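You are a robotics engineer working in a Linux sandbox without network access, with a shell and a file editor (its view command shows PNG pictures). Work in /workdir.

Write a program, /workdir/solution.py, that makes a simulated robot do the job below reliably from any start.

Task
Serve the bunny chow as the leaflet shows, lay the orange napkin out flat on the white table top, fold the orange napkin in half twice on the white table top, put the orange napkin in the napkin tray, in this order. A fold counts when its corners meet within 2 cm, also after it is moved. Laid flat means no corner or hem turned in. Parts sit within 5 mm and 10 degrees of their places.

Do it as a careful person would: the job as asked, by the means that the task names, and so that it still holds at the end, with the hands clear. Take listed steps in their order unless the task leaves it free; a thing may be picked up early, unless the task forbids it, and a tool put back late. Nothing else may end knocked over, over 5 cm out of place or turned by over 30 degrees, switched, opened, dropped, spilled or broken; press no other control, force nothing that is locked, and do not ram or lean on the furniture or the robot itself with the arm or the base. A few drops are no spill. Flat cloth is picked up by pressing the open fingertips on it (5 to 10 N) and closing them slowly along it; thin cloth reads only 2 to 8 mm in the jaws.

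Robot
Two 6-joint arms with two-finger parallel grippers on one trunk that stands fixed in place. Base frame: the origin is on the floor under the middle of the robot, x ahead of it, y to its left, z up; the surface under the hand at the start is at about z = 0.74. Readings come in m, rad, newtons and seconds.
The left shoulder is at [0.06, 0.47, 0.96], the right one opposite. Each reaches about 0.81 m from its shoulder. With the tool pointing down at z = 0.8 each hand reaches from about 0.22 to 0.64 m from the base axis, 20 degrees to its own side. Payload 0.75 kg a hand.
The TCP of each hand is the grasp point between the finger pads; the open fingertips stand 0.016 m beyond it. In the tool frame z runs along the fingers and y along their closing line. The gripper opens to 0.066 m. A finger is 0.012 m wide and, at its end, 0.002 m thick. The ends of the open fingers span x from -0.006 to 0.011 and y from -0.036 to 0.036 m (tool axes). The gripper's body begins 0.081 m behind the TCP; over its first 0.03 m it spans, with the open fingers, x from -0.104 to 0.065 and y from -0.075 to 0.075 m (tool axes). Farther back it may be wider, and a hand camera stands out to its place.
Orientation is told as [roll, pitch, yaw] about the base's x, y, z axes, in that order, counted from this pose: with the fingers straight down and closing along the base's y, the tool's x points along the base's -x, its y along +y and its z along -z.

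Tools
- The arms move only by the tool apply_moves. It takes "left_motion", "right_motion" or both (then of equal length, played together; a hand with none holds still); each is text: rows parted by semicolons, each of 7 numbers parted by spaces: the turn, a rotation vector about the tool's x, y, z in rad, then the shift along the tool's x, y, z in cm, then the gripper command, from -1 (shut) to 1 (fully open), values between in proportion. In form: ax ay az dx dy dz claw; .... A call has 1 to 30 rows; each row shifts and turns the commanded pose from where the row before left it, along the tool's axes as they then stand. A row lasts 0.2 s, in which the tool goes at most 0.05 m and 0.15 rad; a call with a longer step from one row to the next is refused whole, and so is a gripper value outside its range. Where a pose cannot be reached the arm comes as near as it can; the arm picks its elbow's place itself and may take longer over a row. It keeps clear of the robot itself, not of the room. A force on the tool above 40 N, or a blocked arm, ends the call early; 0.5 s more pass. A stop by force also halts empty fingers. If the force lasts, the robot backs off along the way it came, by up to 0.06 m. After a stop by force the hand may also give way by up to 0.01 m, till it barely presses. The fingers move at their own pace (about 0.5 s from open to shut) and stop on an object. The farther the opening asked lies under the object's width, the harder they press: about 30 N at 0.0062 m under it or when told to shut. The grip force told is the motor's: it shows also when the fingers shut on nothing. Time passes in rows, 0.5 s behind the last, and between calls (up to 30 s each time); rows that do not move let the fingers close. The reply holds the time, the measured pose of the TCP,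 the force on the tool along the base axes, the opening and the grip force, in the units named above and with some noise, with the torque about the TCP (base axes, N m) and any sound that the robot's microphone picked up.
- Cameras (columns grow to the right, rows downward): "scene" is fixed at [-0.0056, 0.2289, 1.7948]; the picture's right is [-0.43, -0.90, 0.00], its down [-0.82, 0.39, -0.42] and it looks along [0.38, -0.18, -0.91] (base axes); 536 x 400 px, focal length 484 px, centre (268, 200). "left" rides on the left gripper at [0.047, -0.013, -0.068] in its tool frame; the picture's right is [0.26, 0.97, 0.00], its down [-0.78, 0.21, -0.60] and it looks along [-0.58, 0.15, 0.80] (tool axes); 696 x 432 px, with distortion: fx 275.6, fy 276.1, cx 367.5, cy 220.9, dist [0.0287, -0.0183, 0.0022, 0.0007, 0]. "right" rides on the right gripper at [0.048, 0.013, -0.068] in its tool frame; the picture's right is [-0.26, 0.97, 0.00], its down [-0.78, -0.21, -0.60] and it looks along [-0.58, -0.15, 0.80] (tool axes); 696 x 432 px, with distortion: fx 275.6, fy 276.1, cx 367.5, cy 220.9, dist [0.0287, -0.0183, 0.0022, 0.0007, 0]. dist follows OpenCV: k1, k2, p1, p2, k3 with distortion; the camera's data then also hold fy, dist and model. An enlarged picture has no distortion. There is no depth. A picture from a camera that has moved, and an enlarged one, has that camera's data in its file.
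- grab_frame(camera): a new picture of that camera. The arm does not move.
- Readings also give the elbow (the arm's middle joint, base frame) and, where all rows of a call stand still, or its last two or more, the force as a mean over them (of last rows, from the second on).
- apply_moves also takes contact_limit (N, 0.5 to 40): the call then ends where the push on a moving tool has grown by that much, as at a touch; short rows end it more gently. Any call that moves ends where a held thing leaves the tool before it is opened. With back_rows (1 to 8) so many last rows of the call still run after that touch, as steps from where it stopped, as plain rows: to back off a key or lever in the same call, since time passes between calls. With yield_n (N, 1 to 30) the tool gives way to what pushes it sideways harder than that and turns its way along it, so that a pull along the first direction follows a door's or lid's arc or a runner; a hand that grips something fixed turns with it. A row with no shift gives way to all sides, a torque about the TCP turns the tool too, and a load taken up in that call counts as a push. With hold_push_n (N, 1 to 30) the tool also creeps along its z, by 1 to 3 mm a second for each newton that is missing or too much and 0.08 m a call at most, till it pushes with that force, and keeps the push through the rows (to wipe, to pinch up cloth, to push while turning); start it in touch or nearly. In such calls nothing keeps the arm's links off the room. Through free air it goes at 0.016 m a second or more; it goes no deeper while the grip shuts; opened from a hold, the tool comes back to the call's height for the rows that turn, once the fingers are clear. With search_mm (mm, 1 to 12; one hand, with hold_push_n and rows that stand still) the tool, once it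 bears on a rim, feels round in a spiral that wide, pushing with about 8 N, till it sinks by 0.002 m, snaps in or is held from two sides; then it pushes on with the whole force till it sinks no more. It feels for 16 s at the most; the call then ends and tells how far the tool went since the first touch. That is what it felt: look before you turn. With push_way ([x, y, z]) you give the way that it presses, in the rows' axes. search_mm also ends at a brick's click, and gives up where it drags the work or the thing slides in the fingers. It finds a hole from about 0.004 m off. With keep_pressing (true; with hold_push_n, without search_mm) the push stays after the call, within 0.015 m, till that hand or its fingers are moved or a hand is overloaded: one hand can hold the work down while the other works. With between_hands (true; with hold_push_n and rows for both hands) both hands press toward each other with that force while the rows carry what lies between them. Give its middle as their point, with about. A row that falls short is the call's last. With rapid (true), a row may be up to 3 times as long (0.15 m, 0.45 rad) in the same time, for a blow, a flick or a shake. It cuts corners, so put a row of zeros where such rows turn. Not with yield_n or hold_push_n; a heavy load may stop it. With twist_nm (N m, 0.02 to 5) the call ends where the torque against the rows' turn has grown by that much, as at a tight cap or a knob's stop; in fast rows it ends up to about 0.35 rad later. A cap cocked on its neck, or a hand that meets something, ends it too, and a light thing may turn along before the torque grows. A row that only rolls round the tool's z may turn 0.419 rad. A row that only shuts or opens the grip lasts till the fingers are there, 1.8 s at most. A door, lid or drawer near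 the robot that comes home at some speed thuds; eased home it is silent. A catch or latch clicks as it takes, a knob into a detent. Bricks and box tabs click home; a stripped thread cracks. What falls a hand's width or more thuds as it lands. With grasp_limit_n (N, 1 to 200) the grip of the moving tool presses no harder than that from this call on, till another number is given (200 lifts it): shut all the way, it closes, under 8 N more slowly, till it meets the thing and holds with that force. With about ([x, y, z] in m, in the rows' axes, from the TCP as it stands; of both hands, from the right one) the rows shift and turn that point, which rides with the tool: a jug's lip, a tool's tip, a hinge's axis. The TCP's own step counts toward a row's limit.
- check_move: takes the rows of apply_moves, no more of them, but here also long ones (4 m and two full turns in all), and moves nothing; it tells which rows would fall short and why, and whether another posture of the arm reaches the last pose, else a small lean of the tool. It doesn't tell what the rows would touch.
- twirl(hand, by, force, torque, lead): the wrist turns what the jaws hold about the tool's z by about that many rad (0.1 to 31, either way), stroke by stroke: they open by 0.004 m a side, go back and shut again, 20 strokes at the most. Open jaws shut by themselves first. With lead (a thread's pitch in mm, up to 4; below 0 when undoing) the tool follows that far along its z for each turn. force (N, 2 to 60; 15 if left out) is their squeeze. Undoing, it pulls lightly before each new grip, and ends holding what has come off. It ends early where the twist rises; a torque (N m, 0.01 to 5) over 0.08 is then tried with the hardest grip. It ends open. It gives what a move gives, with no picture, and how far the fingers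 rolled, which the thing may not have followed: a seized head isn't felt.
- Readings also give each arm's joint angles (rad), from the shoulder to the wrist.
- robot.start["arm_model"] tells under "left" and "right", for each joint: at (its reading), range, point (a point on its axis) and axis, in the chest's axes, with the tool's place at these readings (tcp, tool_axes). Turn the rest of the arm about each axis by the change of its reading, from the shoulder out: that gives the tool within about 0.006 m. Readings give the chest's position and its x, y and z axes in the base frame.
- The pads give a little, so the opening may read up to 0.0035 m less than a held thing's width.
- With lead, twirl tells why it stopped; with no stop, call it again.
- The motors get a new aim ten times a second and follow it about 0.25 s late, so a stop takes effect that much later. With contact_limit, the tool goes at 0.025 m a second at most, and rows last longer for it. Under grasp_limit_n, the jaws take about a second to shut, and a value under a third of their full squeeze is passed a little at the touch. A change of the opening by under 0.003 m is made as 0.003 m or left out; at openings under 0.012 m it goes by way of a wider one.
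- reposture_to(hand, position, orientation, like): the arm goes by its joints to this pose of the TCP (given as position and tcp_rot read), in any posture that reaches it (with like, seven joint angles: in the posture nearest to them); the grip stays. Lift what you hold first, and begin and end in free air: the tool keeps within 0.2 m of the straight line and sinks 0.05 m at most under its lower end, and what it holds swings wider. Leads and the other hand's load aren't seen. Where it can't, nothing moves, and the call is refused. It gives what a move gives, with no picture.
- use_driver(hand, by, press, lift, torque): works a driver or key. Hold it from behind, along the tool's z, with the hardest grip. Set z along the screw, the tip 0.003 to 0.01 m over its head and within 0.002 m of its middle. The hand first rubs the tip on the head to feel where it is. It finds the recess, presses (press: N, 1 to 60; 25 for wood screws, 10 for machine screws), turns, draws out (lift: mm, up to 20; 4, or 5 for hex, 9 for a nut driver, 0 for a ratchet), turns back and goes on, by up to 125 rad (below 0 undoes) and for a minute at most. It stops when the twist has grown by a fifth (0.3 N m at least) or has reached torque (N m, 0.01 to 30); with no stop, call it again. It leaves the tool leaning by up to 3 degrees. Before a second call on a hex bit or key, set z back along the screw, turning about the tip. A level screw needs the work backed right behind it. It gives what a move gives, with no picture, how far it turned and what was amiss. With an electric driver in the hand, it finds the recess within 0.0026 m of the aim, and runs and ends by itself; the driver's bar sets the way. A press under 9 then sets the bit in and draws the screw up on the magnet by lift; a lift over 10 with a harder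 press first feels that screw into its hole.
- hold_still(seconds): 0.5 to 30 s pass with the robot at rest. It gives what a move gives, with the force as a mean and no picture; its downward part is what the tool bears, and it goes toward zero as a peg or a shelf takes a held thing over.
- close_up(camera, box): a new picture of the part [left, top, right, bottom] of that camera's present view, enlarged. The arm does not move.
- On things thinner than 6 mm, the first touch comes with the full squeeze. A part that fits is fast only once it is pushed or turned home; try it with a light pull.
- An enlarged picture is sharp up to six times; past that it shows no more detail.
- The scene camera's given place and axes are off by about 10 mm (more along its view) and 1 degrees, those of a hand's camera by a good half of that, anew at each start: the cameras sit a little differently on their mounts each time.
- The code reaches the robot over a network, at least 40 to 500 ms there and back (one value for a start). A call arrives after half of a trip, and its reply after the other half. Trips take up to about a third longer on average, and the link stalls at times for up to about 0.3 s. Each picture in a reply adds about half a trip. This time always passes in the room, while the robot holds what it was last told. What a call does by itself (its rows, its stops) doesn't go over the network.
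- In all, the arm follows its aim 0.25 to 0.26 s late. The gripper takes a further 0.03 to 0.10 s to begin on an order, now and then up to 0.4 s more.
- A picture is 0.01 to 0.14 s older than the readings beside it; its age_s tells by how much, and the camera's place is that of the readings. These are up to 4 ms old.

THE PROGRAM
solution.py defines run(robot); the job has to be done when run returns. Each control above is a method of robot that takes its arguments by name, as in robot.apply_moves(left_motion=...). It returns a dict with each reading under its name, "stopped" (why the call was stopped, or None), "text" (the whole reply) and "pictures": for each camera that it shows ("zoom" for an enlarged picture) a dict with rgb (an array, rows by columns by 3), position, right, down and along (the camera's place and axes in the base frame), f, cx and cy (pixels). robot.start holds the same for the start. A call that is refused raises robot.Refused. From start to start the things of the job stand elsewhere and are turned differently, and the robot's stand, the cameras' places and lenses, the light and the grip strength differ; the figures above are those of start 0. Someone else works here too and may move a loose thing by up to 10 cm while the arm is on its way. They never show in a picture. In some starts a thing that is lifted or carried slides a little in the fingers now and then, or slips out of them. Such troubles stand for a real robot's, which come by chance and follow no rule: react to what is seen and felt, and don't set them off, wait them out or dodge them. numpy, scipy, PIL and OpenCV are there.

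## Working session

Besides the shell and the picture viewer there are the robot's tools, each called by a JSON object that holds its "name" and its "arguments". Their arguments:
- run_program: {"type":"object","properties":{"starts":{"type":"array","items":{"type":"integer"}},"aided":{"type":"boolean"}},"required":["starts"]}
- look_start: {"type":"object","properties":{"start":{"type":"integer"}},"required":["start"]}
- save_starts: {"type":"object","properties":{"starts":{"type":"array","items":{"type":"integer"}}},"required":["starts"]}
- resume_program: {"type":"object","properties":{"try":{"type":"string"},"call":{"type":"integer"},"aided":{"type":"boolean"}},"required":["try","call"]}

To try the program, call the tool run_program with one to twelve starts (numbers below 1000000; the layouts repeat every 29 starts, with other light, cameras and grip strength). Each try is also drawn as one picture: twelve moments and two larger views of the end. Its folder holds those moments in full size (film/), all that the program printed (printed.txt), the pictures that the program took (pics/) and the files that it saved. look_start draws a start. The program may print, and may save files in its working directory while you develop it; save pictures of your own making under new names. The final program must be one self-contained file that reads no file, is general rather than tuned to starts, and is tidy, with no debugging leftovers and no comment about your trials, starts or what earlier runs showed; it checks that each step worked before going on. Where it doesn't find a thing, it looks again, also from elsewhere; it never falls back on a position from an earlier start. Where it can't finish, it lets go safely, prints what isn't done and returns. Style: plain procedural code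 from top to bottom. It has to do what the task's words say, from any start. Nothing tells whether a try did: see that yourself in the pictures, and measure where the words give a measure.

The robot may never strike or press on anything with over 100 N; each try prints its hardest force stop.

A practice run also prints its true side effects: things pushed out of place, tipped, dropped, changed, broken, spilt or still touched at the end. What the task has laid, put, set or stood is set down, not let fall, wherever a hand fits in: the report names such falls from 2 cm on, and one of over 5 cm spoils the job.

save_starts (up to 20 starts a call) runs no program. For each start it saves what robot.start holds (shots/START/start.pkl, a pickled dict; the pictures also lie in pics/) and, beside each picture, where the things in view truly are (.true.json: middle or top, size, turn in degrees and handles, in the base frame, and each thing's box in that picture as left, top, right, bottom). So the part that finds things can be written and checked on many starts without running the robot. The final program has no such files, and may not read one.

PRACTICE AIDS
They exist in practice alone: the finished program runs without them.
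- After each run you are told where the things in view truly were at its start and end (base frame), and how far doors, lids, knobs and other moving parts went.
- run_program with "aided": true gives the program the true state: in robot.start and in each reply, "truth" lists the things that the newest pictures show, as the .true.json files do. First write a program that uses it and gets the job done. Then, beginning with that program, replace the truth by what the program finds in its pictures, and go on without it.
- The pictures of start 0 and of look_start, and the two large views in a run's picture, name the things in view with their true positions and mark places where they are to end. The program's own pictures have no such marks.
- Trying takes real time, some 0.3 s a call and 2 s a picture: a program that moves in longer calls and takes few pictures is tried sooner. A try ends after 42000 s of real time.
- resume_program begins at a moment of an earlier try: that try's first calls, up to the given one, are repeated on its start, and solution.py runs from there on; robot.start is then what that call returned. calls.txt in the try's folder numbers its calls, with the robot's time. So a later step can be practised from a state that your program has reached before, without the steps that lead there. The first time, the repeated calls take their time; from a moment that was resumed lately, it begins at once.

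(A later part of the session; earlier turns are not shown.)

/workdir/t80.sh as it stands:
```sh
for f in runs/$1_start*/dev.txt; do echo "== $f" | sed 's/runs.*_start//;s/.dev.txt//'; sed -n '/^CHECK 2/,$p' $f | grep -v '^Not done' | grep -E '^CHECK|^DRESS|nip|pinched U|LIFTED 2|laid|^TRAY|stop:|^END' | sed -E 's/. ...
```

{"name": "run_program", "arguments": {"starts": [118,120,98,96,100,116,110,119,115,99,111,89], "aided": true}}

```text
start 118: the program ran to its end; ended at 1020 s after 669 calls; force stops 0; side effects: none; picture: runs/197_start118/film.png
truly, at the start (base frame, m): serving board middle [0.314, -0.221, 0.748], turned 91.0 degrees; curry-filled loaf middle [0.547, -0.224, 0.77], turned 0.0 degrees; bread plug middle [0.465, -0.168, 0.752], turned 75.0 degrees; sambal spoon middle [0.489, -0.012, 0.746], turned 53.0 degrees; carrot sambal dish middle [0.495, -0.325, 0.756], turned 16.0 degrees; chutney dish middle [0.372, -0.393, 0.756], turned 81.0 degrees; raita dish middle [0.533, -0.417, 0.756], turned -43.0 degrees; orange napkin middle [0.443, 0.175, 0.763], its own corners [[0.427, 0.206, 0.741], [0.385, 0.115, 0.762], [0.442, 0.046, 0.741], [0.521, 0.225, 0.744]], 27% lying open; white table top top [0.506, 0.04, 0.74], turned -90.0 degrees; tray top [0.346, 0.463, 0.745], turned -79.0 degrees; leaflet middle [0.714, -0.152, 0.873], turned -89.0 degrees
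truly, at the end (base frame, m): serving board middle [0.321, -0.281, 0.748], turned 93.0 degrees; curry-filled loaf middle [0.324, -0.345, 0.779], turned 93.0 degrees; bread plug middle [0.324, -0.346, 0.812], turned 93.0 degrees; sambal spoon middle [0.374, -0.24, 0.755], turned 93.0 degrees; carrot sambal dish middle [0.27, -0.273, 0.765], turned -165.0 degrees; chutney dish middle [0.267, -0.208, 0.765], turned 178.0 degrees; raita dish middle [0.322, -0.238, 0.765], turned 67.0 degrees; orange napkin middle [0.348, 0.453, 0.747], its own corners [[0.303, 0.365, 0.748], [0.303, 0.365, 0.746], [0.3, 0.37, 0.746], [0.295, 0.373, 0.752]], 27% lying open; white table top top [0.506, 0.04, 0.74], turned -90.0 degrees; tray top [0.346, 0.463, 0.745], turned -79.0 degrees; napkin tray middle [0.346, 0.463, 0.754], turned -79.0 degrees

start 120: the program ran to its end; ended at 849 s after 561 calls; force stops 0; side effects: none; picture: runs/197_start120/film.png
truly, at the start (base frame, m): serving board middle [0.306, -0.225, 0.748], turned -90.0 degrees; curry-filled loaf middle [0.489, -0.283, 0.77], turned -157.0 degrees; bread plug middle [0.54, -0.162, 0.752], turned 11.0 degrees; sambal spoon middle [0.498, -0.047, 0.746], turned 32.0 degrees; carrot sambal dish middle [0.386, -0.446, 0.756], turned -2.0 degrees; chutney dish middle [0.38, -0.026, 0.756], turned 93.0 degrees; raita dish middle [0.306, -0.435, 0.756], turned -119.0 degrees; orange napkin middle [0.464, 0.106, 0.757], its own corners [[0.443, 0.14, 0.74], [0.389, 0.057, 0.761], [0.429, -0.034, 0.742], [0.568, 0.156, 0.741]], 36% lying open; white table top top [0.506, -0.01, 0.74], turned -90.0 degrees; tray top [0.449, 0.347, 0.745], turned -73.0 degrees; leaflet middle [0.716,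 -0.152, 0.873], turned -88.0 degrees; napkin tray middle [0.449, 0.347, 0.754], turned -73.0 degrees
truly, at the end (base frame, m): serving board middle [0.304, -0.28, 0.748], turned -89.0 degrees; curry-filled loaf middle [0.305, -0.217, 0.779], turned 91.0 degrees; bread plug middle [0.307, -0.218, 0.812], turned -89.0 degrees; sambal spoon middle [0.249, -0.32, 0.755], turned -90.0 degrees; carrot sambal dish middle [0.354, -0.292, 0.765], turned -1.0 degrees; chutney dish middle [0.355, -0.356, 0.765], turned 3.0 degrees; raita dish middle [0.301, -0.325, 0.765], turned -73.0 degrees; orange napkin middle [0.446, 0.346, 0.747], its own corners [[0.4, 0.258, 0.747], [0.398, 0.258, 0.746], [0.397, 0.264, 0.746], [0.4, 0.262, 0.749]], 26% lying open; white table top top [0.506, -0.01, 0.74], turned -90.0 degrees; tray top [0.448, 0.354, 0.745], turned -75.0 degrees; napkin tray middle [0.448, 0.354, 0.754], turned -75.0 degrees

start 98: the program ran to its end; ended at 1207 s after 690 calls; force stops 0; side effects: none; picture: runs/197_start98/film.png
truly, at the start (base frame, m): serving board middle [0.331, -0.171, 0.748], turned -87.0 degrees; curry-filled loaf middle [0.585, -0.171, 0.77], turned 12.0 degrees; bread plug middle [0.614, -0.347, 0.752], turned -130.0 degrees; sambal spoon middle [0.515, -0.032, 0.746], turned 78.0 degrees; carrot sambal dish middle [0.469, -0.132, 0.756], turned 95.0 degrees; chutney dish middle [0.465, -0.326, 0.756], turned -104.0 degrees; raita dish middle [0.425, -0.479, 0.756], turned -96.0 degrees; orange napkin middle [0.429, 0.175, 0.762], its own corners [[0.419, 0.213, 0.741], [0.424, 0.091, 0.744], [0.427, 0.04, 0.741], [0.511, 0.244, 0.744]], 28% lying open; white table top top [0.556, 0.04, 0.74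], turned -90.0 degrees; tray top [0.355, 0.346, 0.745], turned -91.0 degrees; leaflet middle [0.761, -0.127, 0.873], turned -90.0 degrees; napkin tray middle [0.355, 0.346, 0.754], turned -91.0 degrees
truly, at the end (base frame, m): serving board middle [0.335, -0.276, 0.748], turned -86.0 degrees; curry-filled loaf middle [0.331, -0.213, 0.779], turned -87.0 degrees; bread plug middle [0.331, -0.213, 0.812], turned 94.0 degrees; sambal spoon middle [0.283, -0.317, 0.755], turned -86.0 degrees; carrot sambal dish middle [0.385, -0.285, 0.765], turned 9.0 degrees; chutney dish middle [0.39, -0.349, 0.765], turned 168.0 degrees; raita dish middle [0.333, -0.321, 0.765], turned -125.0 degrees; orange napkin middle [0.365, 0.126, 0.743], its own corners [[0.295, 0.055, 0.745], [0.293, 0.06, 0.742], [0.294, 0.064, 0.741], [0.294, 0.062, 0.747]], 26% lying open; white table top top [0.556, 0.04, 0.74], turned -90.0 degrees; tray top [0.355, 0.346, 0.745], turned -91.0 degrees; napkin tray middle [0.355, 0.346, 0.754], turned -91.0 degrees; leaflet middle [0.761, -0.127, 0.873], turned -90.0 degrees

start 96: the program ran to its end; ended at 859 s after 555 calls; force stops 0; side effects: none; picture: runs/197_start96/film.png
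truly, at the start (base frame, m): serving board middle [0.245, -0.292, 0.748], turned -82.0 degrees; curry-filled loaf middle [0.466, -0.352, 0.77], turned 116.0 degrees; bread plug middle [0.443, -0.255, 0.752], turned 169.0 degrees; sambal spoon middle [0.468, -0.148, 0.746], turned 15.0 degrees; carrot sambal dish middle [0.403, -0.448, 0.756], turned 95.0 degrees; chutney dish middle [0.485, -0.489, 0.756], turned 12.0 degrees; raita dish middle [0.353, -0.537, 0.756], turned -30.0 degrees; orange napkin middle [0.353, 0.073, 0.758], its own corners [[0.319, 0.087, 0.741], [0.363, -0.029, 0.757], [0.4, -0.047, 0.741], [0.4, 0.174, 0.741]], 33% lying open; white table top top [0.456, -0.06, 0.74], turned -90.0 degrees; tray top [0.358, 0.328, 0.745], turned -99.0 degrees; leaflet middle [0.644, -0.21, 0.873], turned -90.0 degrees; napkin tray middle [0.358, 0.328, 0.754], turned -99.0 degrees
truly, at the end (base frame, m): serving board middle [0.277, -0.292, 0.748], turned -83.0 degrees; curry-filled loaf middle [0.27, -0.23, 0.779], turned 97.0 degrees; bread plug middle [0.27, -0.23, 0.812], turned 97.0 degrees; sambal spoon middle [0.225, -0.339, 0.755], turned -83.0 degrees; carrot sambal dish middle [0.327, -0.298, 0.765], turned 13.0 degrees; raita dish middle [0.279, -0.337, 0.765], turned -127.0 degrees; orange napkin middle [0.376, 0.03, 0.743], its own corners [[0.267, 0.181, 0.743], [0.236, -0.111, 0.741], [0.5, -0.108, 0.741], [0.479, 0.185, 0.742]], 83% lying open; tray top [0.358, 0.328, 0.745], turned -99.0 degrees; napkin tray middle [0.358, 0.328, 0.754], turned -99.0 degrees; leaflet middle [0.644, -0.21, 0.873], turned -90.0 degrees

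start 100: the program ran to its end; ended at 1026 s after 594 calls; force stops 0; side effects: none; picture: runs/197_start100/film.png
truly, at the start (base frame, m): serving board middle [0.319, -0.219, 0.748], turned -88.0 degrees; curry-filled loaf middle [0.512, -0.316, 0.77], turned -111.0 degrees; bread plug middle [0.318, -0.527, 0.752], turned -5.0 degrees; sambal spoon middle [0.523, -0.102, 0.746], turned -70.0 degrees; carrot sambal dish middle [0.562, -0.445, 0.756], turned 80.0 degrees; chutney dish middle [0.366, -0.397, 0.756], turned -163.0 degrees; raita dish middle [0.291, -0.387, 0.756], turned 123.0 degrees; orange napkin middle [0.392, 0.056, 0.756], its own corners [[0.351, 0.074, 0.74], [0.337, 0.007, 0.755], [0.47, -0.067, 0.741], [0.454, 0.163, 0.743]], 35% lying open; white table top top [0.506, -0.01, 0.74], turned -90.0 degrees; tray top [0.331, 0.303, 0.745], turned -92.0 degrees; leaflet middle [0.692, -0.094, 0.873], turned -95.0 degrees; napkin tray middle [0.331, 0.303, 0.754], turned -92.0 degrees
truly, at the end (base frame, m): serving board middle [0.33, -0.304, 0.748], turned -85.0 degrees; curry-filled loaf middle [0.324, -0.241, 0.779], turned 95.0 degrees; bread plug middle [0.326, -0.242, 0.812], turned 95.0 degrees; sambal spoon middle [0.277, -0.347, 0.755], turned -85.0 degrees; carrot sambal dish middle [0.38, -0.311, 0.765], turned 84.0 degrees; chutney dish middle [0.386, -0.375, 0.765], turned 113.0 degrees; raita dish middle [0.329, -0.348, 0.765], turned 99.0 degrees; orange napkin middle [0.372, 0.099, 0.743], its own corners [[0.304, 0.028, 0.744], [0.3, 0.028, 0.743], [0.298, 0.034, 0.743], [0.308, 0.03, 0.746]], 27% lying open; white table top top [0.506, -0.01, 0.74], turned -90.0 degrees; tray top [0.327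, 0.315, 0.745], turned -92.0 degrees; napkin tray middle [0.327, 0.315, 0.754], turned -92.0 degrees; leaflet middle [0.692, -0.094, 0.873], turned -95.0 degrees

start 116: the program ran to its end; ended at 1033 s after 697 calls; force stops 0; side effects: none; picture: runs/197_start116/film.png
truly, at the start (base frame, m): serving board middle [0.292, -0.208, 0.748], turned -93.0 degrees; curry-filled loaf middle [0.448, -0.098, 0.77], turned 59.0 degrees; bread plug middle [0.383, 0.008, 0.752], turned -14.0 degrees; sambal spoon middle [0.485, -0.198, 0.746], turned -155.0 degrees; carrot sambal dish middle [0.55, -0.083, 0.756], turned 143.0 degrees; chutney dish middle [0.382, -0.402, 0.756], turned -6.0 degrees; raita dish middle [0.277, -0.375, 0.756], turned -136.0 degrees; orange napkin middle [0.471, 0.186, 0.759], its own corners [[0.447, 0.205, 0.741], [0.422, 0.133, 0.749], [0.506, 0.051, 0.741], [0.531, 0.258, 0.743]], 28% lying open; white table top top [0.506, 0.04, 0.74], turned -90.0 degrees; tray top [0.389, 0.428, 0.745], turned -78.0 degrees; napkin tray middle [0.389, 0.428, 0.754], turned -78.0 degrees; leaflet middle [0.715, -0.168, 0.873], turned -92.0 degrees
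truly, at the end (base frame, m): serving board middle [0.287, -0.272, 0.748], turned -93.0 degrees; curry-filled loaf middle [0.292, -0.209, 0.779], turned -93.0 degrees; bread plug middle [0.293, -0.209, 0.812], turned 87.0 degrees; sambal spoon middle [0.228, -0.309, 0.755], turned -93.0 degrees; carrot sambal dish middle [0.337, -0.287, 0.765], turned -171.0 degrees; chutney dish middle [0.333, -0.35, 0.765], turned -99.0 degrees; raita dish middle [0.281, -0.316, 0.765], turned 132.0 degrees; orange napkin middle [0.402, -0.006, 0.744], its own corners [[0.537, -0.048, 0.741], [0.297, -0.095, 0.741], [0.289, -0.092, 0.746], [0.538, -0.046, 0.743]], 43% lying open; white table top top [0.506, 0.04, 0.74], turned -90.0 degrees; tray top [0.389, 0.428, 0.745], turned -78.0 degrees; leaflet middle [0.715, -0.168, 0.873], turned -92.0 degrees; napkin tray middle [0.389, 0.428, 0.754], turned -78.0 degrees

start 110: the program ran to its end; ended at 1257 s after 693 calls; force stops 0; side effects: none; picture: runs/197_start110/film.png
truly, at the start (base frame, m): serving board middle [0.319, -0.168, 0.748], turned -90.0 degrees; curry-filled loaf middle [0.472, -0.209, 0.77], turned 47.0 degrees; bread plug middle [0.565, -0.223, 0.752], turned -6.0 degrees; sambal spoon middle [0.52, -0.091, 0.746], turned -44.0 degrees; carrot sambal dish middle [0.483, -0.301, 0.756], turned -108.0 degrees; chutney dish middle [0.401, -0.406, 0.756], turned -93.0 degrees; raita dish middle [0.527, -0.397, 0.756], turned -157.0 degrees; orange napkin middle [0.445, 0.194, 0.76], its own corners [[0.427, 0.22, 0.741], [0.451, 0.106, 0.748], [0.458, 0.061, 0.741], [0.512, 0.27, 0.744]], 27% lying open; white table top top [0.506, 0.04, 0.74], turned -90.0 degrees; tray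 top [0.443, 0.449, 0.745], turned -110.0 degrees
truly, at the end (base frame, m): serving board middle [0.323, -0.272, 0.748], turned -89.0 degrees; curry-filled loaf middle [0.323, -0.208, 0.779], turned -89.0 degrees; bread plug middle [0.323, -0.208, 0.812], turned 91.0 degrees; sambal spoon middle [0.267, -0.315, 0.755], turned -89.0 degrees; carrot sambal dish middle [0.372, -0.283, 0.765], turned -136.0 degrees; chutney dish middle [0.374, -0.346, 0.765], turned 179.0 degrees; raita dish middle [0.32, -0.316, 0.765], turned 114.0 degrees; orange napkin middle [0.369, 0.122, 0.743], its own corners [[0.301, 0.049, 0.744], [0.302, 0.047, 0.742], [0.305, 0.053, 0.741], [0.303, 0.052, 0.745]], 27% lying open; white table top top [0.506, 0.04, 0.74], turned -90.0 degrees; tray top [0.443, 0.449, 0.745], turned -110.0 degrees; napkin tray middle [0.443, 0.449, 0.754], turned -110.0 degrees; leaflet middle [0.702, -0.207, 0.873], turned -90.0 degrees

start 119: the program ran to its end; ended at 1094 s after 684 calls; force stops 0; side effects: none; picture: runs/197_start119/film.png
truly, at the start (base frame, m): serving board middle [0.263, -0.196, 0.748], turned -91.0 degrees; curry-filled loaf middle [0.436, -0.282, 0.77], turned 85.0 degrees; bread plug middle [0.407, 0.0, 0.752], turned 158.0 degrees; sambal spoon middle [0.424, -0.1, 0.746], turned -175.0 degrees; carrot sambal dish middle [0.399, -0.385, 0.756], turned -76.0 degrees; chutney dish middle [0.389, -0.163, 0.756], turned 176.0 degrees; raita dish middle [0.343, -0.473, 0.756], turned 29.0 degrees; orange napkin middle [0.373, 0.183, 0.758], its own corners [[0.348, 0.197, 0.741], [0.331, 0.107, 0.746], [0.41, 0.06, 0.743], [0.429, 0.27, 0.741]], 30% lying open; white table top top [0.456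, 0.04, 0.74], turned -90.0 degrees; tray top [0.365, 0.44, 0.745], turned -117.0 degrees; leaflet middle [0.654, -0.123, 0.873], turned -88.0 degrees
truly, at the end (base frame, m): serving board middle [0.281, -0.281, 0.748], turned -91.0 degrees; curry-filled loaf middle [0.283, -0.216, 0.779], turned 89.0 degrees; bread plug middle [0.285, -0.216, 0.812], turned 89.0 degrees; sambal spoon middle [0.224, -0.322, 0.755], turned -91.0 degrees; carrot sambal dish middle [0.331, -0.292, 0.765], turned -166.0 degrees; chutney dish middle [0.331, -0.357, 0.765], turned 84.0 degrees; raita dish middle [0.277, -0.325, 0.765], turned 118.0 degrees; orange napkin middle [0.414, 0.001, 0.743], its own corners [[0.506, 0.131, 0.742], [0.448, -0.161, 0.741], [0.453, -0.146, 0.741], [0.476, 0.15, 0.744]], 47% lying open; white table top top [0.456, 0.04, 0.74], turned -90.0 degrees; tray top [0.365, 0.44, 0.745], turned -117.0 degrees; leaflet middle [0.654, -0.123, 0.873], turned -88.0 degrees; napkin tray middle [0.365, 0.44, 0.754], turned -117.0 degrees

start 115: the program ran to its end; ended at 1003 s after 584 calls; force stops 0; side effects: none; picture: runs/197_start115/film.png
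truly, at the start (base frame, m): serving board middle [0.245, -0.225, 0.748], turned -81.0 degrees; curry-filled loaf middle [0.487, -0.409, 0.77], turned 21.0 degrees; bread plug middle [0.398, -0.298, 0.752], turned 39.0 degrees; sambal spoon middle [0.42, -0.154, 0.746], turned 109.0 degrees; carrot sambal dish middle [0.228, -0.439, 0.756], turned -165.0 degrees; chutney dish middle [0.511, -0.301, 0.756], turned 32.0 degrees; raita dish middle [0.501, -0.161, 0.756], turned -27.0 degrees; orange napkin middle [0.323, 0.099, 0.759], its own corners [[0.299, 0.117, 0.74], [0.271, 0.044, 0.749], [0.338, -0.029, 0.741], [0.404, 0.162, 0.741]], 30% lying open; white table top top [0.456, -0.01, 0.74], turned -90.0 degrees; tray top [0.395, 0.43, 0.745], turned -99.0 degrees; leaflet middle [0.663, -0.126, 0.873], turned -90.0 degrees
truly, at the end (base frame, m): serving board middle [0.297, -0.277, 0.748], turned -78.0 degrees; curry-filled loaf middle [0.286, -0.215, 0.779], turned 102.0 degrees; bread plug middle [0.288, -0.217, 0.812], turned 102.0 degrees; sambal spoon middle [0.252, -0.33, 0.755], turned -78.0 degrees; carrot sambal dish middle [0.348, -0.278, 0.765], turned 131.0 degrees; chutney dish middle [0.362, -0.341, 0.765], turned -47.0 degrees; raita dish middle [0.303, -0.321, 0.765], turned -124.0 degrees; orange napkin middle [0.494, 0.03, 0.748], its own corners [[0.526, 0.187, 0.746], [0.543, -0.08, 0.741], [0.569, -0.081, 0.741], [0.497, 0.189, 0.754]], 36% lying open; white table top top [0.456, -0.01, 0.74], turned -90.0 degrees; leaflet middle [0.663, -0.126, 0.873], turned -90.0 degrees; napkin tray middle [0.395, 0.43, 0.754], turned -99.0 degrees

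start 99: the program ran to its end; ended at 1031 s after 596 calls; force stops 0; side effects: none; picture: runs/197_start99/film.png
truly, at the start (base frame, m): serving board middle [0.354, -0.242, 0.748], turned -80.0 degrees; curry-filled loaf middle [0.327, -0.578, 0.77], turned -21.0 degrees; bread plug middle [0.589, -0.322, 0.752], turned -62.0 degrees; sambal spoon middle [0.563, -0.186, 0.746], turned -64.0 degrees; carrot sambal dish middle [0.591, -0.488, 0.756], turned -33.0 degrees; chutney dish middle [0.441, -0.539, 0.756], turned 61.0 degrees; raita dish middle [0.382, -0.466, 0.756], turned 83.0 degrees; orange napkin middle [0.511, 0.106, 0.76], its own corners [[0.489, 0.116, 0.74], [0.452, 0.057, 0.756], [0.509, -0.024, 0.741], [0.598, 0.18, 0.744]], 30% lying open; white table top top [0.556, -0.06, 0.74], turned -90.0 degrees; tray top [0.466, 0.298, 0.745], turned -106.0 degrees; napkin tray middle [0.466, 0.298, 0.754], turned -106.0 degrees; leaflet middle [0.754, -0.231, 0.873], turned -89.0 degrees
truly, at the end (base frame, m): serving board middle [0.37, -0.329, 0.748], turned -80.0 degrees; curry-filled loaf middle [0.359, -0.267, 0.779], turned 100.0 degrees; bread plug middle [0.359, -0.268, 0.812], turned 100.0 degrees; sambal spoon middle [0.322, -0.376, 0.755], turned -81.0 degrees; carrot sambal dish middle [0.42, -0.331, 0.765], turned -107.0 degrees; chutney dish middle [0.432, -0.394, 0.765], turned -18.0 degrees; raita dish middle [0.374, -0.372, 0.765], turned -176.0 degrees; orange napkin middle [0.412, -0.014, 0.742], its own corners [[0.481, 0.129, 0.744], [0.479, -0.165, 0.741], [0.479, -0.161, 0.742], [0.48, 0.134, 0.747]], 51% lying open; white table top top [0.556, -0.06, 0.74], turned -90.0 degrees; tray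 top [0.466, 0.298, 0.745], turned -106.0 degrees; napkin tray middle [0.466, 0.298, 0.754], turned -106.0 degrees; leaflet middle [0.754, -0.231, 0.873], turned -89.0 degrees

start 111: the program ran to its end; ended at 1029 s after 660 calls; force stops 0; side effects: none; picture: runs/197_start111/film.png
truly, at the start (base frame, m): serving board middle [0.301, -0.174, 0.748], turned -85.0 degrees; curry-filled loaf middle [0.42, -0.516, 0.77], turned 106.0 degrees; bread plug middle [0.519, -0.351, 0.752], turned -130.0 degrees; sambal spoon middle [0.487, -0.124, 0.746], turned 130.0 degrees; carrot sambal dish middle [0.539, -0.265, 0.756], turned 80.0 degrees; chutney dish middle [0.46, -0.429, 0.756], turned -13.0 degrees; raita dish middle [0.274, -0.422, 0.756], turned 12.0 degrees; orange napkin middle [0.45, 0.039, 0.76], its own corners [[0.435, 0.068, 0.74], [0.382, -0.013, 0.743], [0.426, -0.08, 0.741], [0.549, 0.125, 0.741]], 32% lying open; white table top top [0.506, -0.06, 0.74], turned -90.0 degrees; tray top [0.371, 0.346, 0.745], turned -53.0 degrees; leaflet middle [0.702, -0.267, 0.873], turned -94.0 degrees; napkin tray middle [0.371, 0.346, 0.754], turned -53.0 degrees
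truly, at the end (base frame, m): serving board middle [0.317, -0.291, 0.748], turned -82.0 degrees; curry-filled loaf middle [0.308, -0.227, 0.779], turned 97.0 degrees; bread plug middle [0.307, -0.226, 0.812], turned -83.0 degrees; sambal spoon middle [0.265, -0.336, 0.755], turned -83.0 degrees; carrot sambal dish middle [0.368, -0.296, 0.765], turned 41.0 degrees; chutney dish middle [0.376, -0.36, 0.765], turned -93.0 degrees; raita dish middle [0.318, -0.335, 0.765], turned 81.0 degrees; orange napkin middle [0.382, 0.004, 0.742], its own corners [[0.243, 0.162, 0.742], [0.232, -0.119, 0.741], [0.515, -0.159, 0.744], [0.536, 0.137, 0.741]], 95% lying open; white table top top [0.506, -0.06, 0.74], turned -90.0 degrees; tray top [0.371, 0.346, 0.745], turned -53.0 degrees; leaflet middle [0.702, -0.267, 0.873], turned -94.0 degrees; napkin tray middle [0.371, 0.346, 0.754], turned -53.0 degrees

start 89: the program ran to its end; ended at 1029 s after 679 calls; force stops 0; side effects: none; picture: runs/197_start89/film.png
truly, at the start (base frame, m): serving board middle [0.314, -0.221, 0.748], turned 91.0 degrees; curry-filled loaf middle [0.547, -0.224, 0.77], turned 0.0 degrees; bread plug middle [0.465, -0.168, 0.752], turned 75.0 degrees; sambal spoon middle [0.489, -0.012, 0.746], turned 53.0 degrees; carrot sambal dish middle [0.495, -0.325, 0.756], turned 16.0 degrees; chutney dish middle [0.372, -0.393, 0.756], turned 81.0 degrees; raita dish middle [0.533, -0.417, 0.756], turned -43.0 degrees; orange napkin middle [0.443, 0.174, 0.763], its own corners [[0.427, 0.206, 0.741], [0.385, 0.115, 0.762], [0.442, 0.046, 0.741], [0.521, 0.225, 0.744]], 27% lying open; white table top top [0.506, 0.04, 0.74], turned -90.0 degrees; tray top [0.346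, 0.463, 0.745], turned -79.0 degrees; leaflet middle [0.714, -0.152, 0.873], turned -89.0 degrees
truly, at the end (base frame, m): serving board middle [0.316, -0.282, 0.748], turned 92.0 degrees; curry-filled loaf middle [0.319, -0.345, 0.779], turned 92.0 degrees; bread plug middle [0.32, -0.345, 0.812], turned 92.0 degrees; sambal spoon middle [0.372, -0.238, 0.755], turned 91.0 degrees; carrot sambal dish middle [0.265, -0.272, 0.765], turned -162.0 degrees; chutney dish middle [0.263, -0.209, 0.765], turned 174.0 degrees; raita dish middle [0.317, -0.238, 0.765], turned -147.0 degrees; orange napkin middle [0.391, 0.014, 0.741], its own corners [[0.282, 0.194, 0.741], [0.216, -0.092, 0.745], [0.473, -0.159, 0.741], [0.567, 0.122, 0.741]], 97% lying open; white table top top [0.506, 0.04, 0.74], turned -90.0 degrees; tray top [0.346, 0.463, 0.745], turned -79.0 degrees; leaflet middle [0.714, -0.152, 0.873], turned -89.0 degrees; napkin tray middle [0.346, 0.463, 0.754], turned -79.0 degrees
```

```bash
cd /workdir; bash t80.sh 197; for s in 119 115 99 111 89; do echo == $s; sed -n '/^OPEN /,$p' runs/197_start$s/dev.txt | grep -E "^OPEN|tested|^LAY|^CHECK|^checkpoint flat|gap \[\(0.0,|, \(0.0," | sed -E 's/ d01.*//; s/-?[0-9]+,-?[0-9]+,(-?[0-9]+)/z\1/g; s/.*loose/ miss/' | cut -c1-120; done
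```

```text
== 100
 |CHECK 2 true 3 excess [0. 3.] unfilled 0.042 hump 4
 [16,15] nip [7.8/0,8.1/0] nip [2.1/15,2.7/15] | U 31 L 30  |seen [[116,120],[124,119]] true [114 121 114 123] [0.0021,0.0027] True
 [15,15] nip [8.7/0,8.4/0] nip [2.1/11,2.1/12] | U 22 L 15  |seen [[117,121],[122,127]] true [113 123 110 133] [0.0021,0.0021] False
 [16,15] nip [9.0/0,7.8/1] nip [2.4/11,3.9/20] | U 23 L 20  |seen [[117,118],[120,122]] true [112 124 111 123] [0.0024,0.0039] True | laid [27,39] -6,-2,0 -8,0,1 -10,-2,4 max 11 | laid [27,42] -6,-1,0 -7,-1,1 -9,-3,4 max 11 |CHECK 4 true 12 excess [-1. 5.] unfilled 0.047 hump 9 |DRESS True 68 |CHECK 4 true 11 excess [1. 3.] unfilled 0.034 hump 11 |END 1025.1
== 110
 |CHECK 2 true 6 excess [-1. 0.] unfilled 0.025 hump 5
 [16,16] nip [6.9/0,7.8/0] nip [3.3/13,2.1/20] | U 31 L 30  |seen [[123,119],[122,123]] true [114 125 115 127] [0.0033,0.0021] True
 [16,16] nip [8.4/0,8.4/0] nip [3.3/13,2.4/33] | U 25 L 15  |seen [[118,117],[123,118]] true [115 120 113 123] [0.0033,0.0024] True
 [15,16] nip [8.1/0,7.8/0] nip [3.3/12,2.4/24] | U 27 L 27  |seen [[121,118],[120,117]] true [111 119 110 121] [0.0033,0.0024] True
 [16,16] nip [8.1/0,7.8/0] nip [3.0/12,2.1/21] | U 27 L 23  |seen [[121,118],[121,122]] true [114 124 116 124] [0.0033,0.0021] True
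 [16,16] nip [8.4/0,8.7/0] nip [3.3/16,2.7/33] | U 34 L 32  |seen [[120,116],[121,119]] true [115 121 114 121] [0.0033,0.0027] True | laid [33,27] -6,1,1 -10,5,2 -10,1,3 max 11 | laid [33,27] -6,3,1 -10,2,2 -9,-1,4 max 10 |CHECK 4 true 7 excess [1. 2.] unfilled 0.039 hump 11 |DRESS True 68 |CHECK 4 true 7 excess [0. 3.] unfilled 0.041 hump 10 |END 1255.6
== 111
 |CHECK 2 true 9 excess [-1. 1.] unfilled 0.037 hump 3 |END 1028.8
== 115
 |CHECK 2 true 5 excess [-1. 4.] unfilled 0.043 hump 4 |END 1002.7
== 116
 |CHECK 2 true 8 excess [-2. 2.] unfilled 0.047 hump 8
 [14,15] nip [8.8/0,8.4/0] nip [2.8/17,2.4/33] | U 36 L 35  |seen [[119,117],[122,120]] true [120 115 122 116] [0.0028,0.0024] True
 [15,15] nip [7.3/1,8.0/0] nip [3.2/15,2.4/22] | U 35 L 34  |seen [[119,115],[120,119]] true [121 112 121 116] [0.0032,0.0024] True
 [15,15] nip [8.8/0,8.4/1] nip [3.5/9,2.1/18] | U 43 L 35  |seen [[121,115],[122,116]] true [120 102 120 112] [0.0035,0.0021] False
 [15,15] nip [7.3/1,7.3/0] nip [3.2/15,2.4/27] | U 50 L 29  |seen [[117,117],[119,112]] true [122 96 119 107] [0.0032,0.0024] False
 [15,14] nip [7.7/0,8.4/0] nip [3.5/10,2.4/33] | U 27 L 24  |seen [[118,115],[119,119]] true [120 115 117 114] [0.0035,0.0024] True |END 1033.0
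== 118
 |CHECK 2 true 7 excess [-2. 3.] unfilled 0.040 hump 5
 [16,16] nip [6.9/1,8.3/0] nip [3.2/10,2.1/15] | U 29 L 6  |seen [[120,122],[127,129]] true [117 113 130 130] [0.0032,0.0021] True
 [16,14] nip [8.5/0,10.8/13] nip [3.2/12,9.2/27] | U 38 L 33  |seen [[120,125],[125,118]] true [118 100 113 117] [0.0032,0.0092] False
 [16,14] nip [8.5/0,8.7/0] nip [3.2/13,3.0/28] | U 32 L 26  |seen [[115,118],[120,112]] true [117 96 117 110] [0.0032,0.003] False | laid [32,30] -11,-3,0 -11,1,1 9,13,6 max 26 | laid [32,30] -10,-3,-1 -11,-2,0 6,7,6 max 20 |CHECK 4 true 21 excess [5. 9.] unfilled 0.077 hump 10 |DRESS True 58 |CHECK 4 true 22 excess [5. 7.] unfilled 0.057 hump 10 |TRAY max 13 |END 1019.9
== 119
 |CHECK 2 true 7 excess [-1. 2.] unfilled 0.043 hump 5 |CHECK 2 true 6 excess [-2. 2.] unfilled 0.059 hump 7 |END 1094.0
== 120
 |CHECK 2 true 7 excess [-3. 2.] unfilled 0.029 hump 9
 [16,15] nip [8.7/0,9.0/0] nip [3.7/9,2.8/11] | U 34 L 33  |seen [[119,122],[125,122]] true [118 118 118 120] [0.0037,0.0028] True | laid [37,31] -11,-3,0 -12,-3,1 -11,-4,2 max 12 | laid [37,28] -9,-1,0 -11,-2,1 -7,-2,2 max 11 |CHECK 4 true 11 excess [-1. 0.] unfilled 0.033 hump 12 |DRESS True 60 |CHECK 4 true 10 excess [-1. 5.] unfilled 0.043 hump 5 |TRAY max 7 |END 848.6
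== 89
 |CHECK 2 true 5 excess [-0. 0.] unfilled 0.042 hump 6 |END 1028.8
== 96

== 98
 |CHECK 2 true 5 excess [1. 2.] unfilled 0.050 hump 5
 [15,16] nip [8.7/0,8.4/0] nip [3.4/10,2.3/33] | U 35 L 34  |seen [[118,118],[122,118]] true [117 115 115 120] [0.0034,0.0023] True
 [16,15] nip [8.7/0,7.6/0] nip [3.4/12,2.3/24] | U 24 L 25  |seen [[118,116],[122,118]] true [117 118 116 120] [0.0034,0.0023] True
 [15,14] nip [7.6/0,8.0/0] nip [3.4/10,2.7/33] | U 26 L 23  |seen [[116,118],[120,117]] true [114 116 113 119] [0.0034,0.0027] True | laid [34,27] -5,0,1 -11,0,3 -10,-2,6 max 12 | laid [34,27] -5,1,1 -10,0,4 -7,-1,6 max 11 |CHECK 4 true 10 excess [-1. 3.] unfilled 0.038 hump 13 |DRESS True 69 |CHECK 4 true 10 excess [-1. 6.] unfilled 0.041 hump 8 |END 1206.1
== 99
 |CHECK 2 true 7 excess [-2. 4.] unfilled 0.048 hump 5 |CHECK 2 true 6 excess [-3. 4.] unfilled 0.040 hump 7 |END 1030.5
== 119
OPEN 583.6
   tested 0.006 [0.0016, 0.002] z5 z1 z73 z78 open 0.44 top 90
OPENED 652 z1 z1 z11 z4 open 0.94 top 12
LAY share 0.909 slack 25 [0.83 0.9  0.94 0.68] z1 z1 z11 z4 open 0.94 top 12
LAY share 0.944 slack 12 [0.9  0.94 0.92 0.67] z1 z1 z2 z5 open 0.98 top 11
LAY share 0.960 slack 4 [0.9  0.95 0.94 0.58] z1 z1 z1 z4 open 1.0 top 10
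CHECK 2 true 6 top 14 excess [-2.  2.] unfilled 0.059 hump 7
OPEN 816.3
   tested 0.006 [0.0016, 0.0036] z2 z63 z80 z79 open 0.37 top 94
 miss [13, 13] gap [(0.0, 23), (0.002, 6)] 0 [4, 7]
 miss [12, 12] gap [(0.0, 23), (0.0016, 29)] 0 [6, 7]
 miss [13, 12] gap [(0.0, 23), (0.0032, 4)] 0 [3, 6]
 miss [12, 13] gap [(0.0, 22), (0.002, 29)] 0 [3, 5]
OPENED 1094 z2 z1 z1 z4 open 0.47 top 21
== 115
OPEN 683.6
   tested 0.006 [0.0024, 0.0016] z12 z1 z72 z76 open 0.45 top 90
   tested 0.005 [0.0019, 0.0027] z10 z69 z80 z79 open 0.36 top 101
   tested 0.008 [0.0026, 0.0025] z81 z74 z81 z90 open 0.24 top 98
OPENED 864 z5 z1 z6 z22 open 0.35 top 31
LAY share 0.326 slack 205 [0.57 0.81 0.85 0.59] z5 z1 z6 z22 open 0.35 top 31
   tested 0.0 [0.0024, 0.0024] z79 z63 z73 z94 open 0.27 top 94
LAY share 0.362 slack 175 [0.69 0.81 0.84 0.  ] z10 z1 z1 z18 open 0.38 top 29
   tested 0.0 [0.0022, 0.0023] z76 z35 z21 z88 open 0.28 top 88
== 99
OPEN 775.5
   tested 0.006 [0.0018, 0.0016] z10 z1 z85 z70 open 0.4 top 91
OPENED 851 z1 z1 z1 z1 open 0.95 top 15
LAY share 0.913 slack 39 [0.   0.92 0.81 0.65] z1 z1 z1 z1 open 0.95 top 15
LAY share 0.948 slack 18 [0.   0.9  0.95 0.62] z1 z1 z1 z1 open 0.98 top 8
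LAY share 0.953 slack 9 [0.63 0.94 0.98 0.66] z1 z1 z1 z5 open 0.99 top 9
CHECK 2 true 6 top 12 excess [-3.  4.] unfilled 0.040 hump 7
== 111
OPEN 550.5
   tested 0.006 [0.0024, 0.0019] z1 z1 z64 z71 open 0.41 top 88
   tested 0.005 [0.0016, 0.0022] z1 z1 z78 z60 open 0.4 top 100
   tested 0.008 [0.0016, 0.0019] z1 z1 z74 z63 open 0.38 top 103
OPENED 709 z1 z1 z1 z1 open 0.91 top 19
LAY share 0.876 slack 33 [0.8  0.86 0.9  0.87] z1 z1 z1 z1 open 0.91 top 19
LAY share 0.864 slack 33 [0.83 0.89 0.9  0.74] z1 z1 z1 z1 open 0.89 top 18
LAY share 0.904 slack 29 [0.87 0.93 0.96 0.67] z1 z1 z1 z1 open 0.93 top 18
LAY share 0.874 slack 31 [0.89 0.9  0.95 0.8 ] z1 z1 z1 z1 open 0.89 top 18
LAY share 0.907 slack 29 [0.88 0.96 0.9  0.73] z1 z1 z1 z1 open 0.93 top 18
LAY share 0.882 slack 33 [0.88 0.91 0.96 0.68] z1 z1 z1 z1 open 0.91 top 18
   tested 0.0 [0.0019, 0.0019] z80 z57 z1 z1 open 0.74 top 93
LAY share 0.840 slack 27 [0.91 0.44 0.91 0.81] z3 z1 z4 z1 open 0.87 top 26
== 89
OPEN 522.2
   tested 0.006 [0.0016, 0.0018] z1 z1 z83 z84 open 0.4 top 90
OPENED 587 z1 z5 z1 z1 open 0.88 top 18
LAY share 0.863 slack 33 [0.56 0.99 0.86 0.77] z1 z5 z1 z1 open 0.88 top 18
LAY share 0.914 slack 10 [0.82 0.99 0.91 0.84] z1 z4 z1 z1 open 0.93 top 13
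LAY share 0.920 slack 11 [0.82 0.96 0.9  0.81] z1 z5 z1 z2 open 0.94 top 13
LAY share 0.916 slack 12 [0.78 0.97 0.9  0.77] z1 z5 z1 z2 open 0.94 top 12
LAY share 0.756 slack 54 [0.86 0.93 0.9  0.82] z1 z5 z1 z2 open 0.77 top 24
LAY share 0.907 slack 13 [0.67 0.91 0.86 0.71] z1 z5 z1 z2 open 0.92 top 13
LAY share 0.912 slack 17 [0.72 0.94 0.9  0.76] z1 z5 z1 z1 open 0.92 top 15
LAY share 0.921 slack 14 [0.67 0.95 0.88 0.87] z1 z5 z1 z1 open 0.94 top 15
LAY share 0.812 slack 90 [0.59 0.98 0.92 0.86] z1 z5 z1 z1 open 0.83 top 20
LAY share 0.937 slack 14 [0.76 0.92 0.84 0.85] z1 z5 z1 z1 open 0.96 top 15
```

```bash
cd /workdir; python3 -c "
import cv2,numpy as np,glob
R=[]
for s in (111,89,96):
    fs=sorted(glob.glob('runs/197_start%d/x*_lay.png'%s))
    fs=fs[-7:-1] if s==111 else fs[-9:-3] if s==89 else fs[1:7]
    R.append(np.hstack([cv2.resize(cv2.imread(f),(330,330),interpolation=cv2.INTER_AREA) for f in fs]))
cv2.imwrite('v/a.png',np.vstack(R))"; for s in 111 89; do echo == $s; sed -n '/^OPENED/,$p' runs/197_start$s/dev.txt | grep -E "^LAY|pull left|pair|stop" | sed 's/d01.*13 //' | cut -c1-170; done; echo == 96;  grep -E "^LAY|pull left|pair|tested|stroke" runs/197_start96/dev.txt | sed 's/d01.*13 //' | cut -c1-170
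```

```text
== 111
LAY share 0.876 slack 33 [0.8  0.86 0.9  0.87] 293,154,1 309,-138,1 539,-122,1 581,164,1 open 0.91 top 19 [292, 231, 289, 288, 370, 406]
   pull left 2.4 0.016
LAY share 0.864 slack 33 [0.83 0.89 0.9  0.74] 296,155,1 313,-134,1 545,-129,1 586,158,1 open 0.89 top 18 [289, 232, 290, 290, 378, 400]
   pull left 2.8 0.013
LAY share 0.904 slack 29 [0.87 0.93 0.96 0.67] 290,151,1 309,-144,1 544,-123,1 585,167,1 open 0.93 top 18 [296, 236, 293, 295, 374, 416]
   pull left 2.4 0.013
LAY share 0.874 slack 31 [0.89 0.9  0.95 0.8 ] 295,151,1 314,-139,1 547,-131,1 588,158,1 open 0.89 top 18 [291, 233, 292, 293, 378, 404]
   pull left 2.8 0.01
LAY share 0.907 slack 29 [0.88 0.96 0.9  0.73] 291,146,1 312,-150,1 547,-125,1 585,165,1 open 0.93 top 18 [297, 236, 292, 295, 373, 417]
   pull left 2.4 0.013
LAY share 0.882 slack 33 [0.88 0.91 0.96 0.68] 295,146,1 318,-147,1 550,-132,1 588,158,1 open 0.91 top 18 [294, 232, 292, 293, 377, 407]
   pair -1 {'left': array([0.287, 0.144, 5.6  , 0.907]), 'right': array([ 0.311, -0.148,  0.88 ,  0.959])}
LAY share 0.840 slack 27 [0.91 0.44 0.91 0.81] 252,154,3 237,-118,1 515,-141,4 524,153,1 open 0.87 top 26 [272, 279, 294, 272, 395, 395]
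   pull left 2.4 0.016
== 89
LAY share 0.863 slack 33 [0.56 0.99 0.86 0.77] 313,200,1 291,-86,5 552,-114,1 578,160,1 open 0.88 top 18 [287, 263, 275, 268, 395, 378]
   pull left 2.8 0.021
LAY share 0.914 slack 10 [0.82 0.99 0.91 0.84] 296,191,1 280,-98,4 545,-117,1 589,166,1 open 0.93 top 13 [289, 266, 286, 294, 396, 406]
   pull left 2.8 0.008
LAY share 0.920 slack 11 [0.82 0.96 0.9  0.81] 295,189,1 278,-101,5 544,-117,1 588,167,2 open 0.94 top 13 [291, 267, 287, 294, 395, 410]
   pull left 2.4 0.009
LAY share 0.916 slack 12 [0.78 0.97 0.9  0.77] 295,192,1 279,-98,5 543,-123,1 590,160,2 open 0.94 top 12 [290, 265, 287, 297, 401, 404]
LAY share 0.756 slack 54 [0.86 0.93 0.9  0.82] 361,209,1 288,-71,5 516,-128,1 588,144,2 open 0.77 top 24 [289, 235, 281, 236, 371, 369]
   pull left 2.4 0.023
LAY share 0.907 slack 13 [0.67 0.91 0.86 0.71] 354,221,1 266,-56,5 516,-147,1 626,116,2 open 0.92 top 13 [291, 266, 285, 292, 402, 399]
LAY share 0.912 slack 17 [0.72 0.94 0.9  0.76] 280,179,1 276,-108,5 540,-122,1 567,169,1 open 0.92 top 15 [287, 264, 292, 287, 398, 402]
   pull left 2.4 0.009
LAY share 0.921 slack 14 [0.67 0.95 0.88 0.87] 282,182,1 273,-108,5 536,-130,1 574,161,1 open 0.94 top 15 [290, 264, 293, 293, 402, 404]
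LAY share 0.812 slack 90 [0.59 0.98 0.92 0.86] 287,179,1 283,-109,5 469,-143,1 574,131,1 open 0.83 top 20 [288, 189, 293, 291, 370, 377]
   pull left 2.4 0.022
LAY share 0.937 slack 14 [0.76 0.92 0.84 0.85] 282,195,1 217,-88,5 473,-159,1 567,121,1 open 0.96 top 15 [290, 266, 295, 294, 402, 408]
   pull left 2.9 0.008
== 96
LAY share 0.319 slack 196 [0.71 0.9  0.   0.86] 319,87,1 363,-29,17 400,-47,1 400,174,1 open 0.33 top 59 [125, 44, 221, 119, 157, 207]
   pair 1 {'left': array([0.401, 0.17 , 4.48 , 0.935]), 'right': array([ 0.399, -0.05 ,  1.6  ,  0.869])}
   tested 0.0 [0.0019, 0.0022] 319,87,1 358,-36,6 387,-33,77 397,163,69 open 0.32 top 87 [129, 77, 196, 128, 157, 212]
LAY share 0.585 slack 145 [0. 0. 0. 0.] 430,30,1 195,-42,1 385,-45,6 524,161,1 open 0.61 top 31 [246, 190, 249, 161, 88, 387]
   pair 1 {'left': array([0.526, 0.155, 3.44 , 0.925])}
   tested 0.0 [0.0019] 436,26,1 198,-28,1 386,-44,4 511,159,60 open 0.56 top 80 [244, 189, 245, 164, 86, 369]
LAY share 0.530 slack 186 [0.93 0.32 0.86 0.  ] 403,26,1 303,-62,1 410,19,3 539,170,1 open 0.55 top 30 [133, 134, 199, 198, 10, 331]
   pair -1 {'left': array([0.541, 0.164, 3.68 , 0.942]), 'right': array([ 0.273,  0.076, -0.557,  0.091])}
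   tested 0.0 [0.0021, 0.0034] 395,39,1 298,-35,1 418,22,1 530,160,50 open 0.46 top 79 [122, 133, 184, 188, 29, 307]
LAY share 0.678 slack 134 [0.73 0.67 0.   0.  ] 275,-44,1 346,-130,4 454,35,1 199,156,2 open 0.7 top 32 [112, 197, 282, 214, 196, 322]
   pair 1 {'left': array([0.202, 0.155, 5.28 , 0.669]), 'right': array([0.458, 0.029, 3.44 , 0.732])}
   stroke right 0.6 [0.4388 0.0227] [-0.0238 -0.08  ]
LAY share 0.627 slack 141 [0.84 0.63 0.   0.  ] 274,-46,1 343,-130,4 447,-30,5 232,158,1 open 0.64 top 29 [109, 144, 286, 208, 174, 309]
   pair 1 {'left': array([0.234, 0.156, 5.04 , 0.633]), 'right': array([ 0.45 , -0.036,  3.2  ,  0.842])}
   tested 0.0 [0.0018, 0.0019] 272,-25,1 334,-130,1 428,-41,67 239,150,57 open 0.56 top 87 [122, 145, 269, 187, 170, 301]
LAY share 0.814 slack 53 [0.82 0.97 0.96 0.79] 258,170,5 257,-120,1 486,-120,1 541,150,3 open 0.84 top 25 [290, 229, 276, 284, 369, 392]
   pull left 2.4 0.024
LAY share 0.867 slack 31 [0.78 0.95 0.92 0.4 ] 251,184,4 236,-108,1 498,-133,1 541,144,3 open 0.9 top 14 [292, 263, 280, 293, 402, 396]
   pull left 2.6 0.015
LAY share 0.913 slack 17 [0.91 0.94 0.94 0.43] 250,178,5 230,-117,1 495,-136,1 543,153,3 open 0.93 top 14 [296, 266, 293, 294, 398, 413]
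   pull left 2.4 0.012
LAY share 0.915 slack 14 [0.94 0.95 0.91 0.57] 250,179,3 231,-116,1 499,-137,1 545,150,3 open 0.94 top 14 [296, 269, 291, 296, 402, 412]
```

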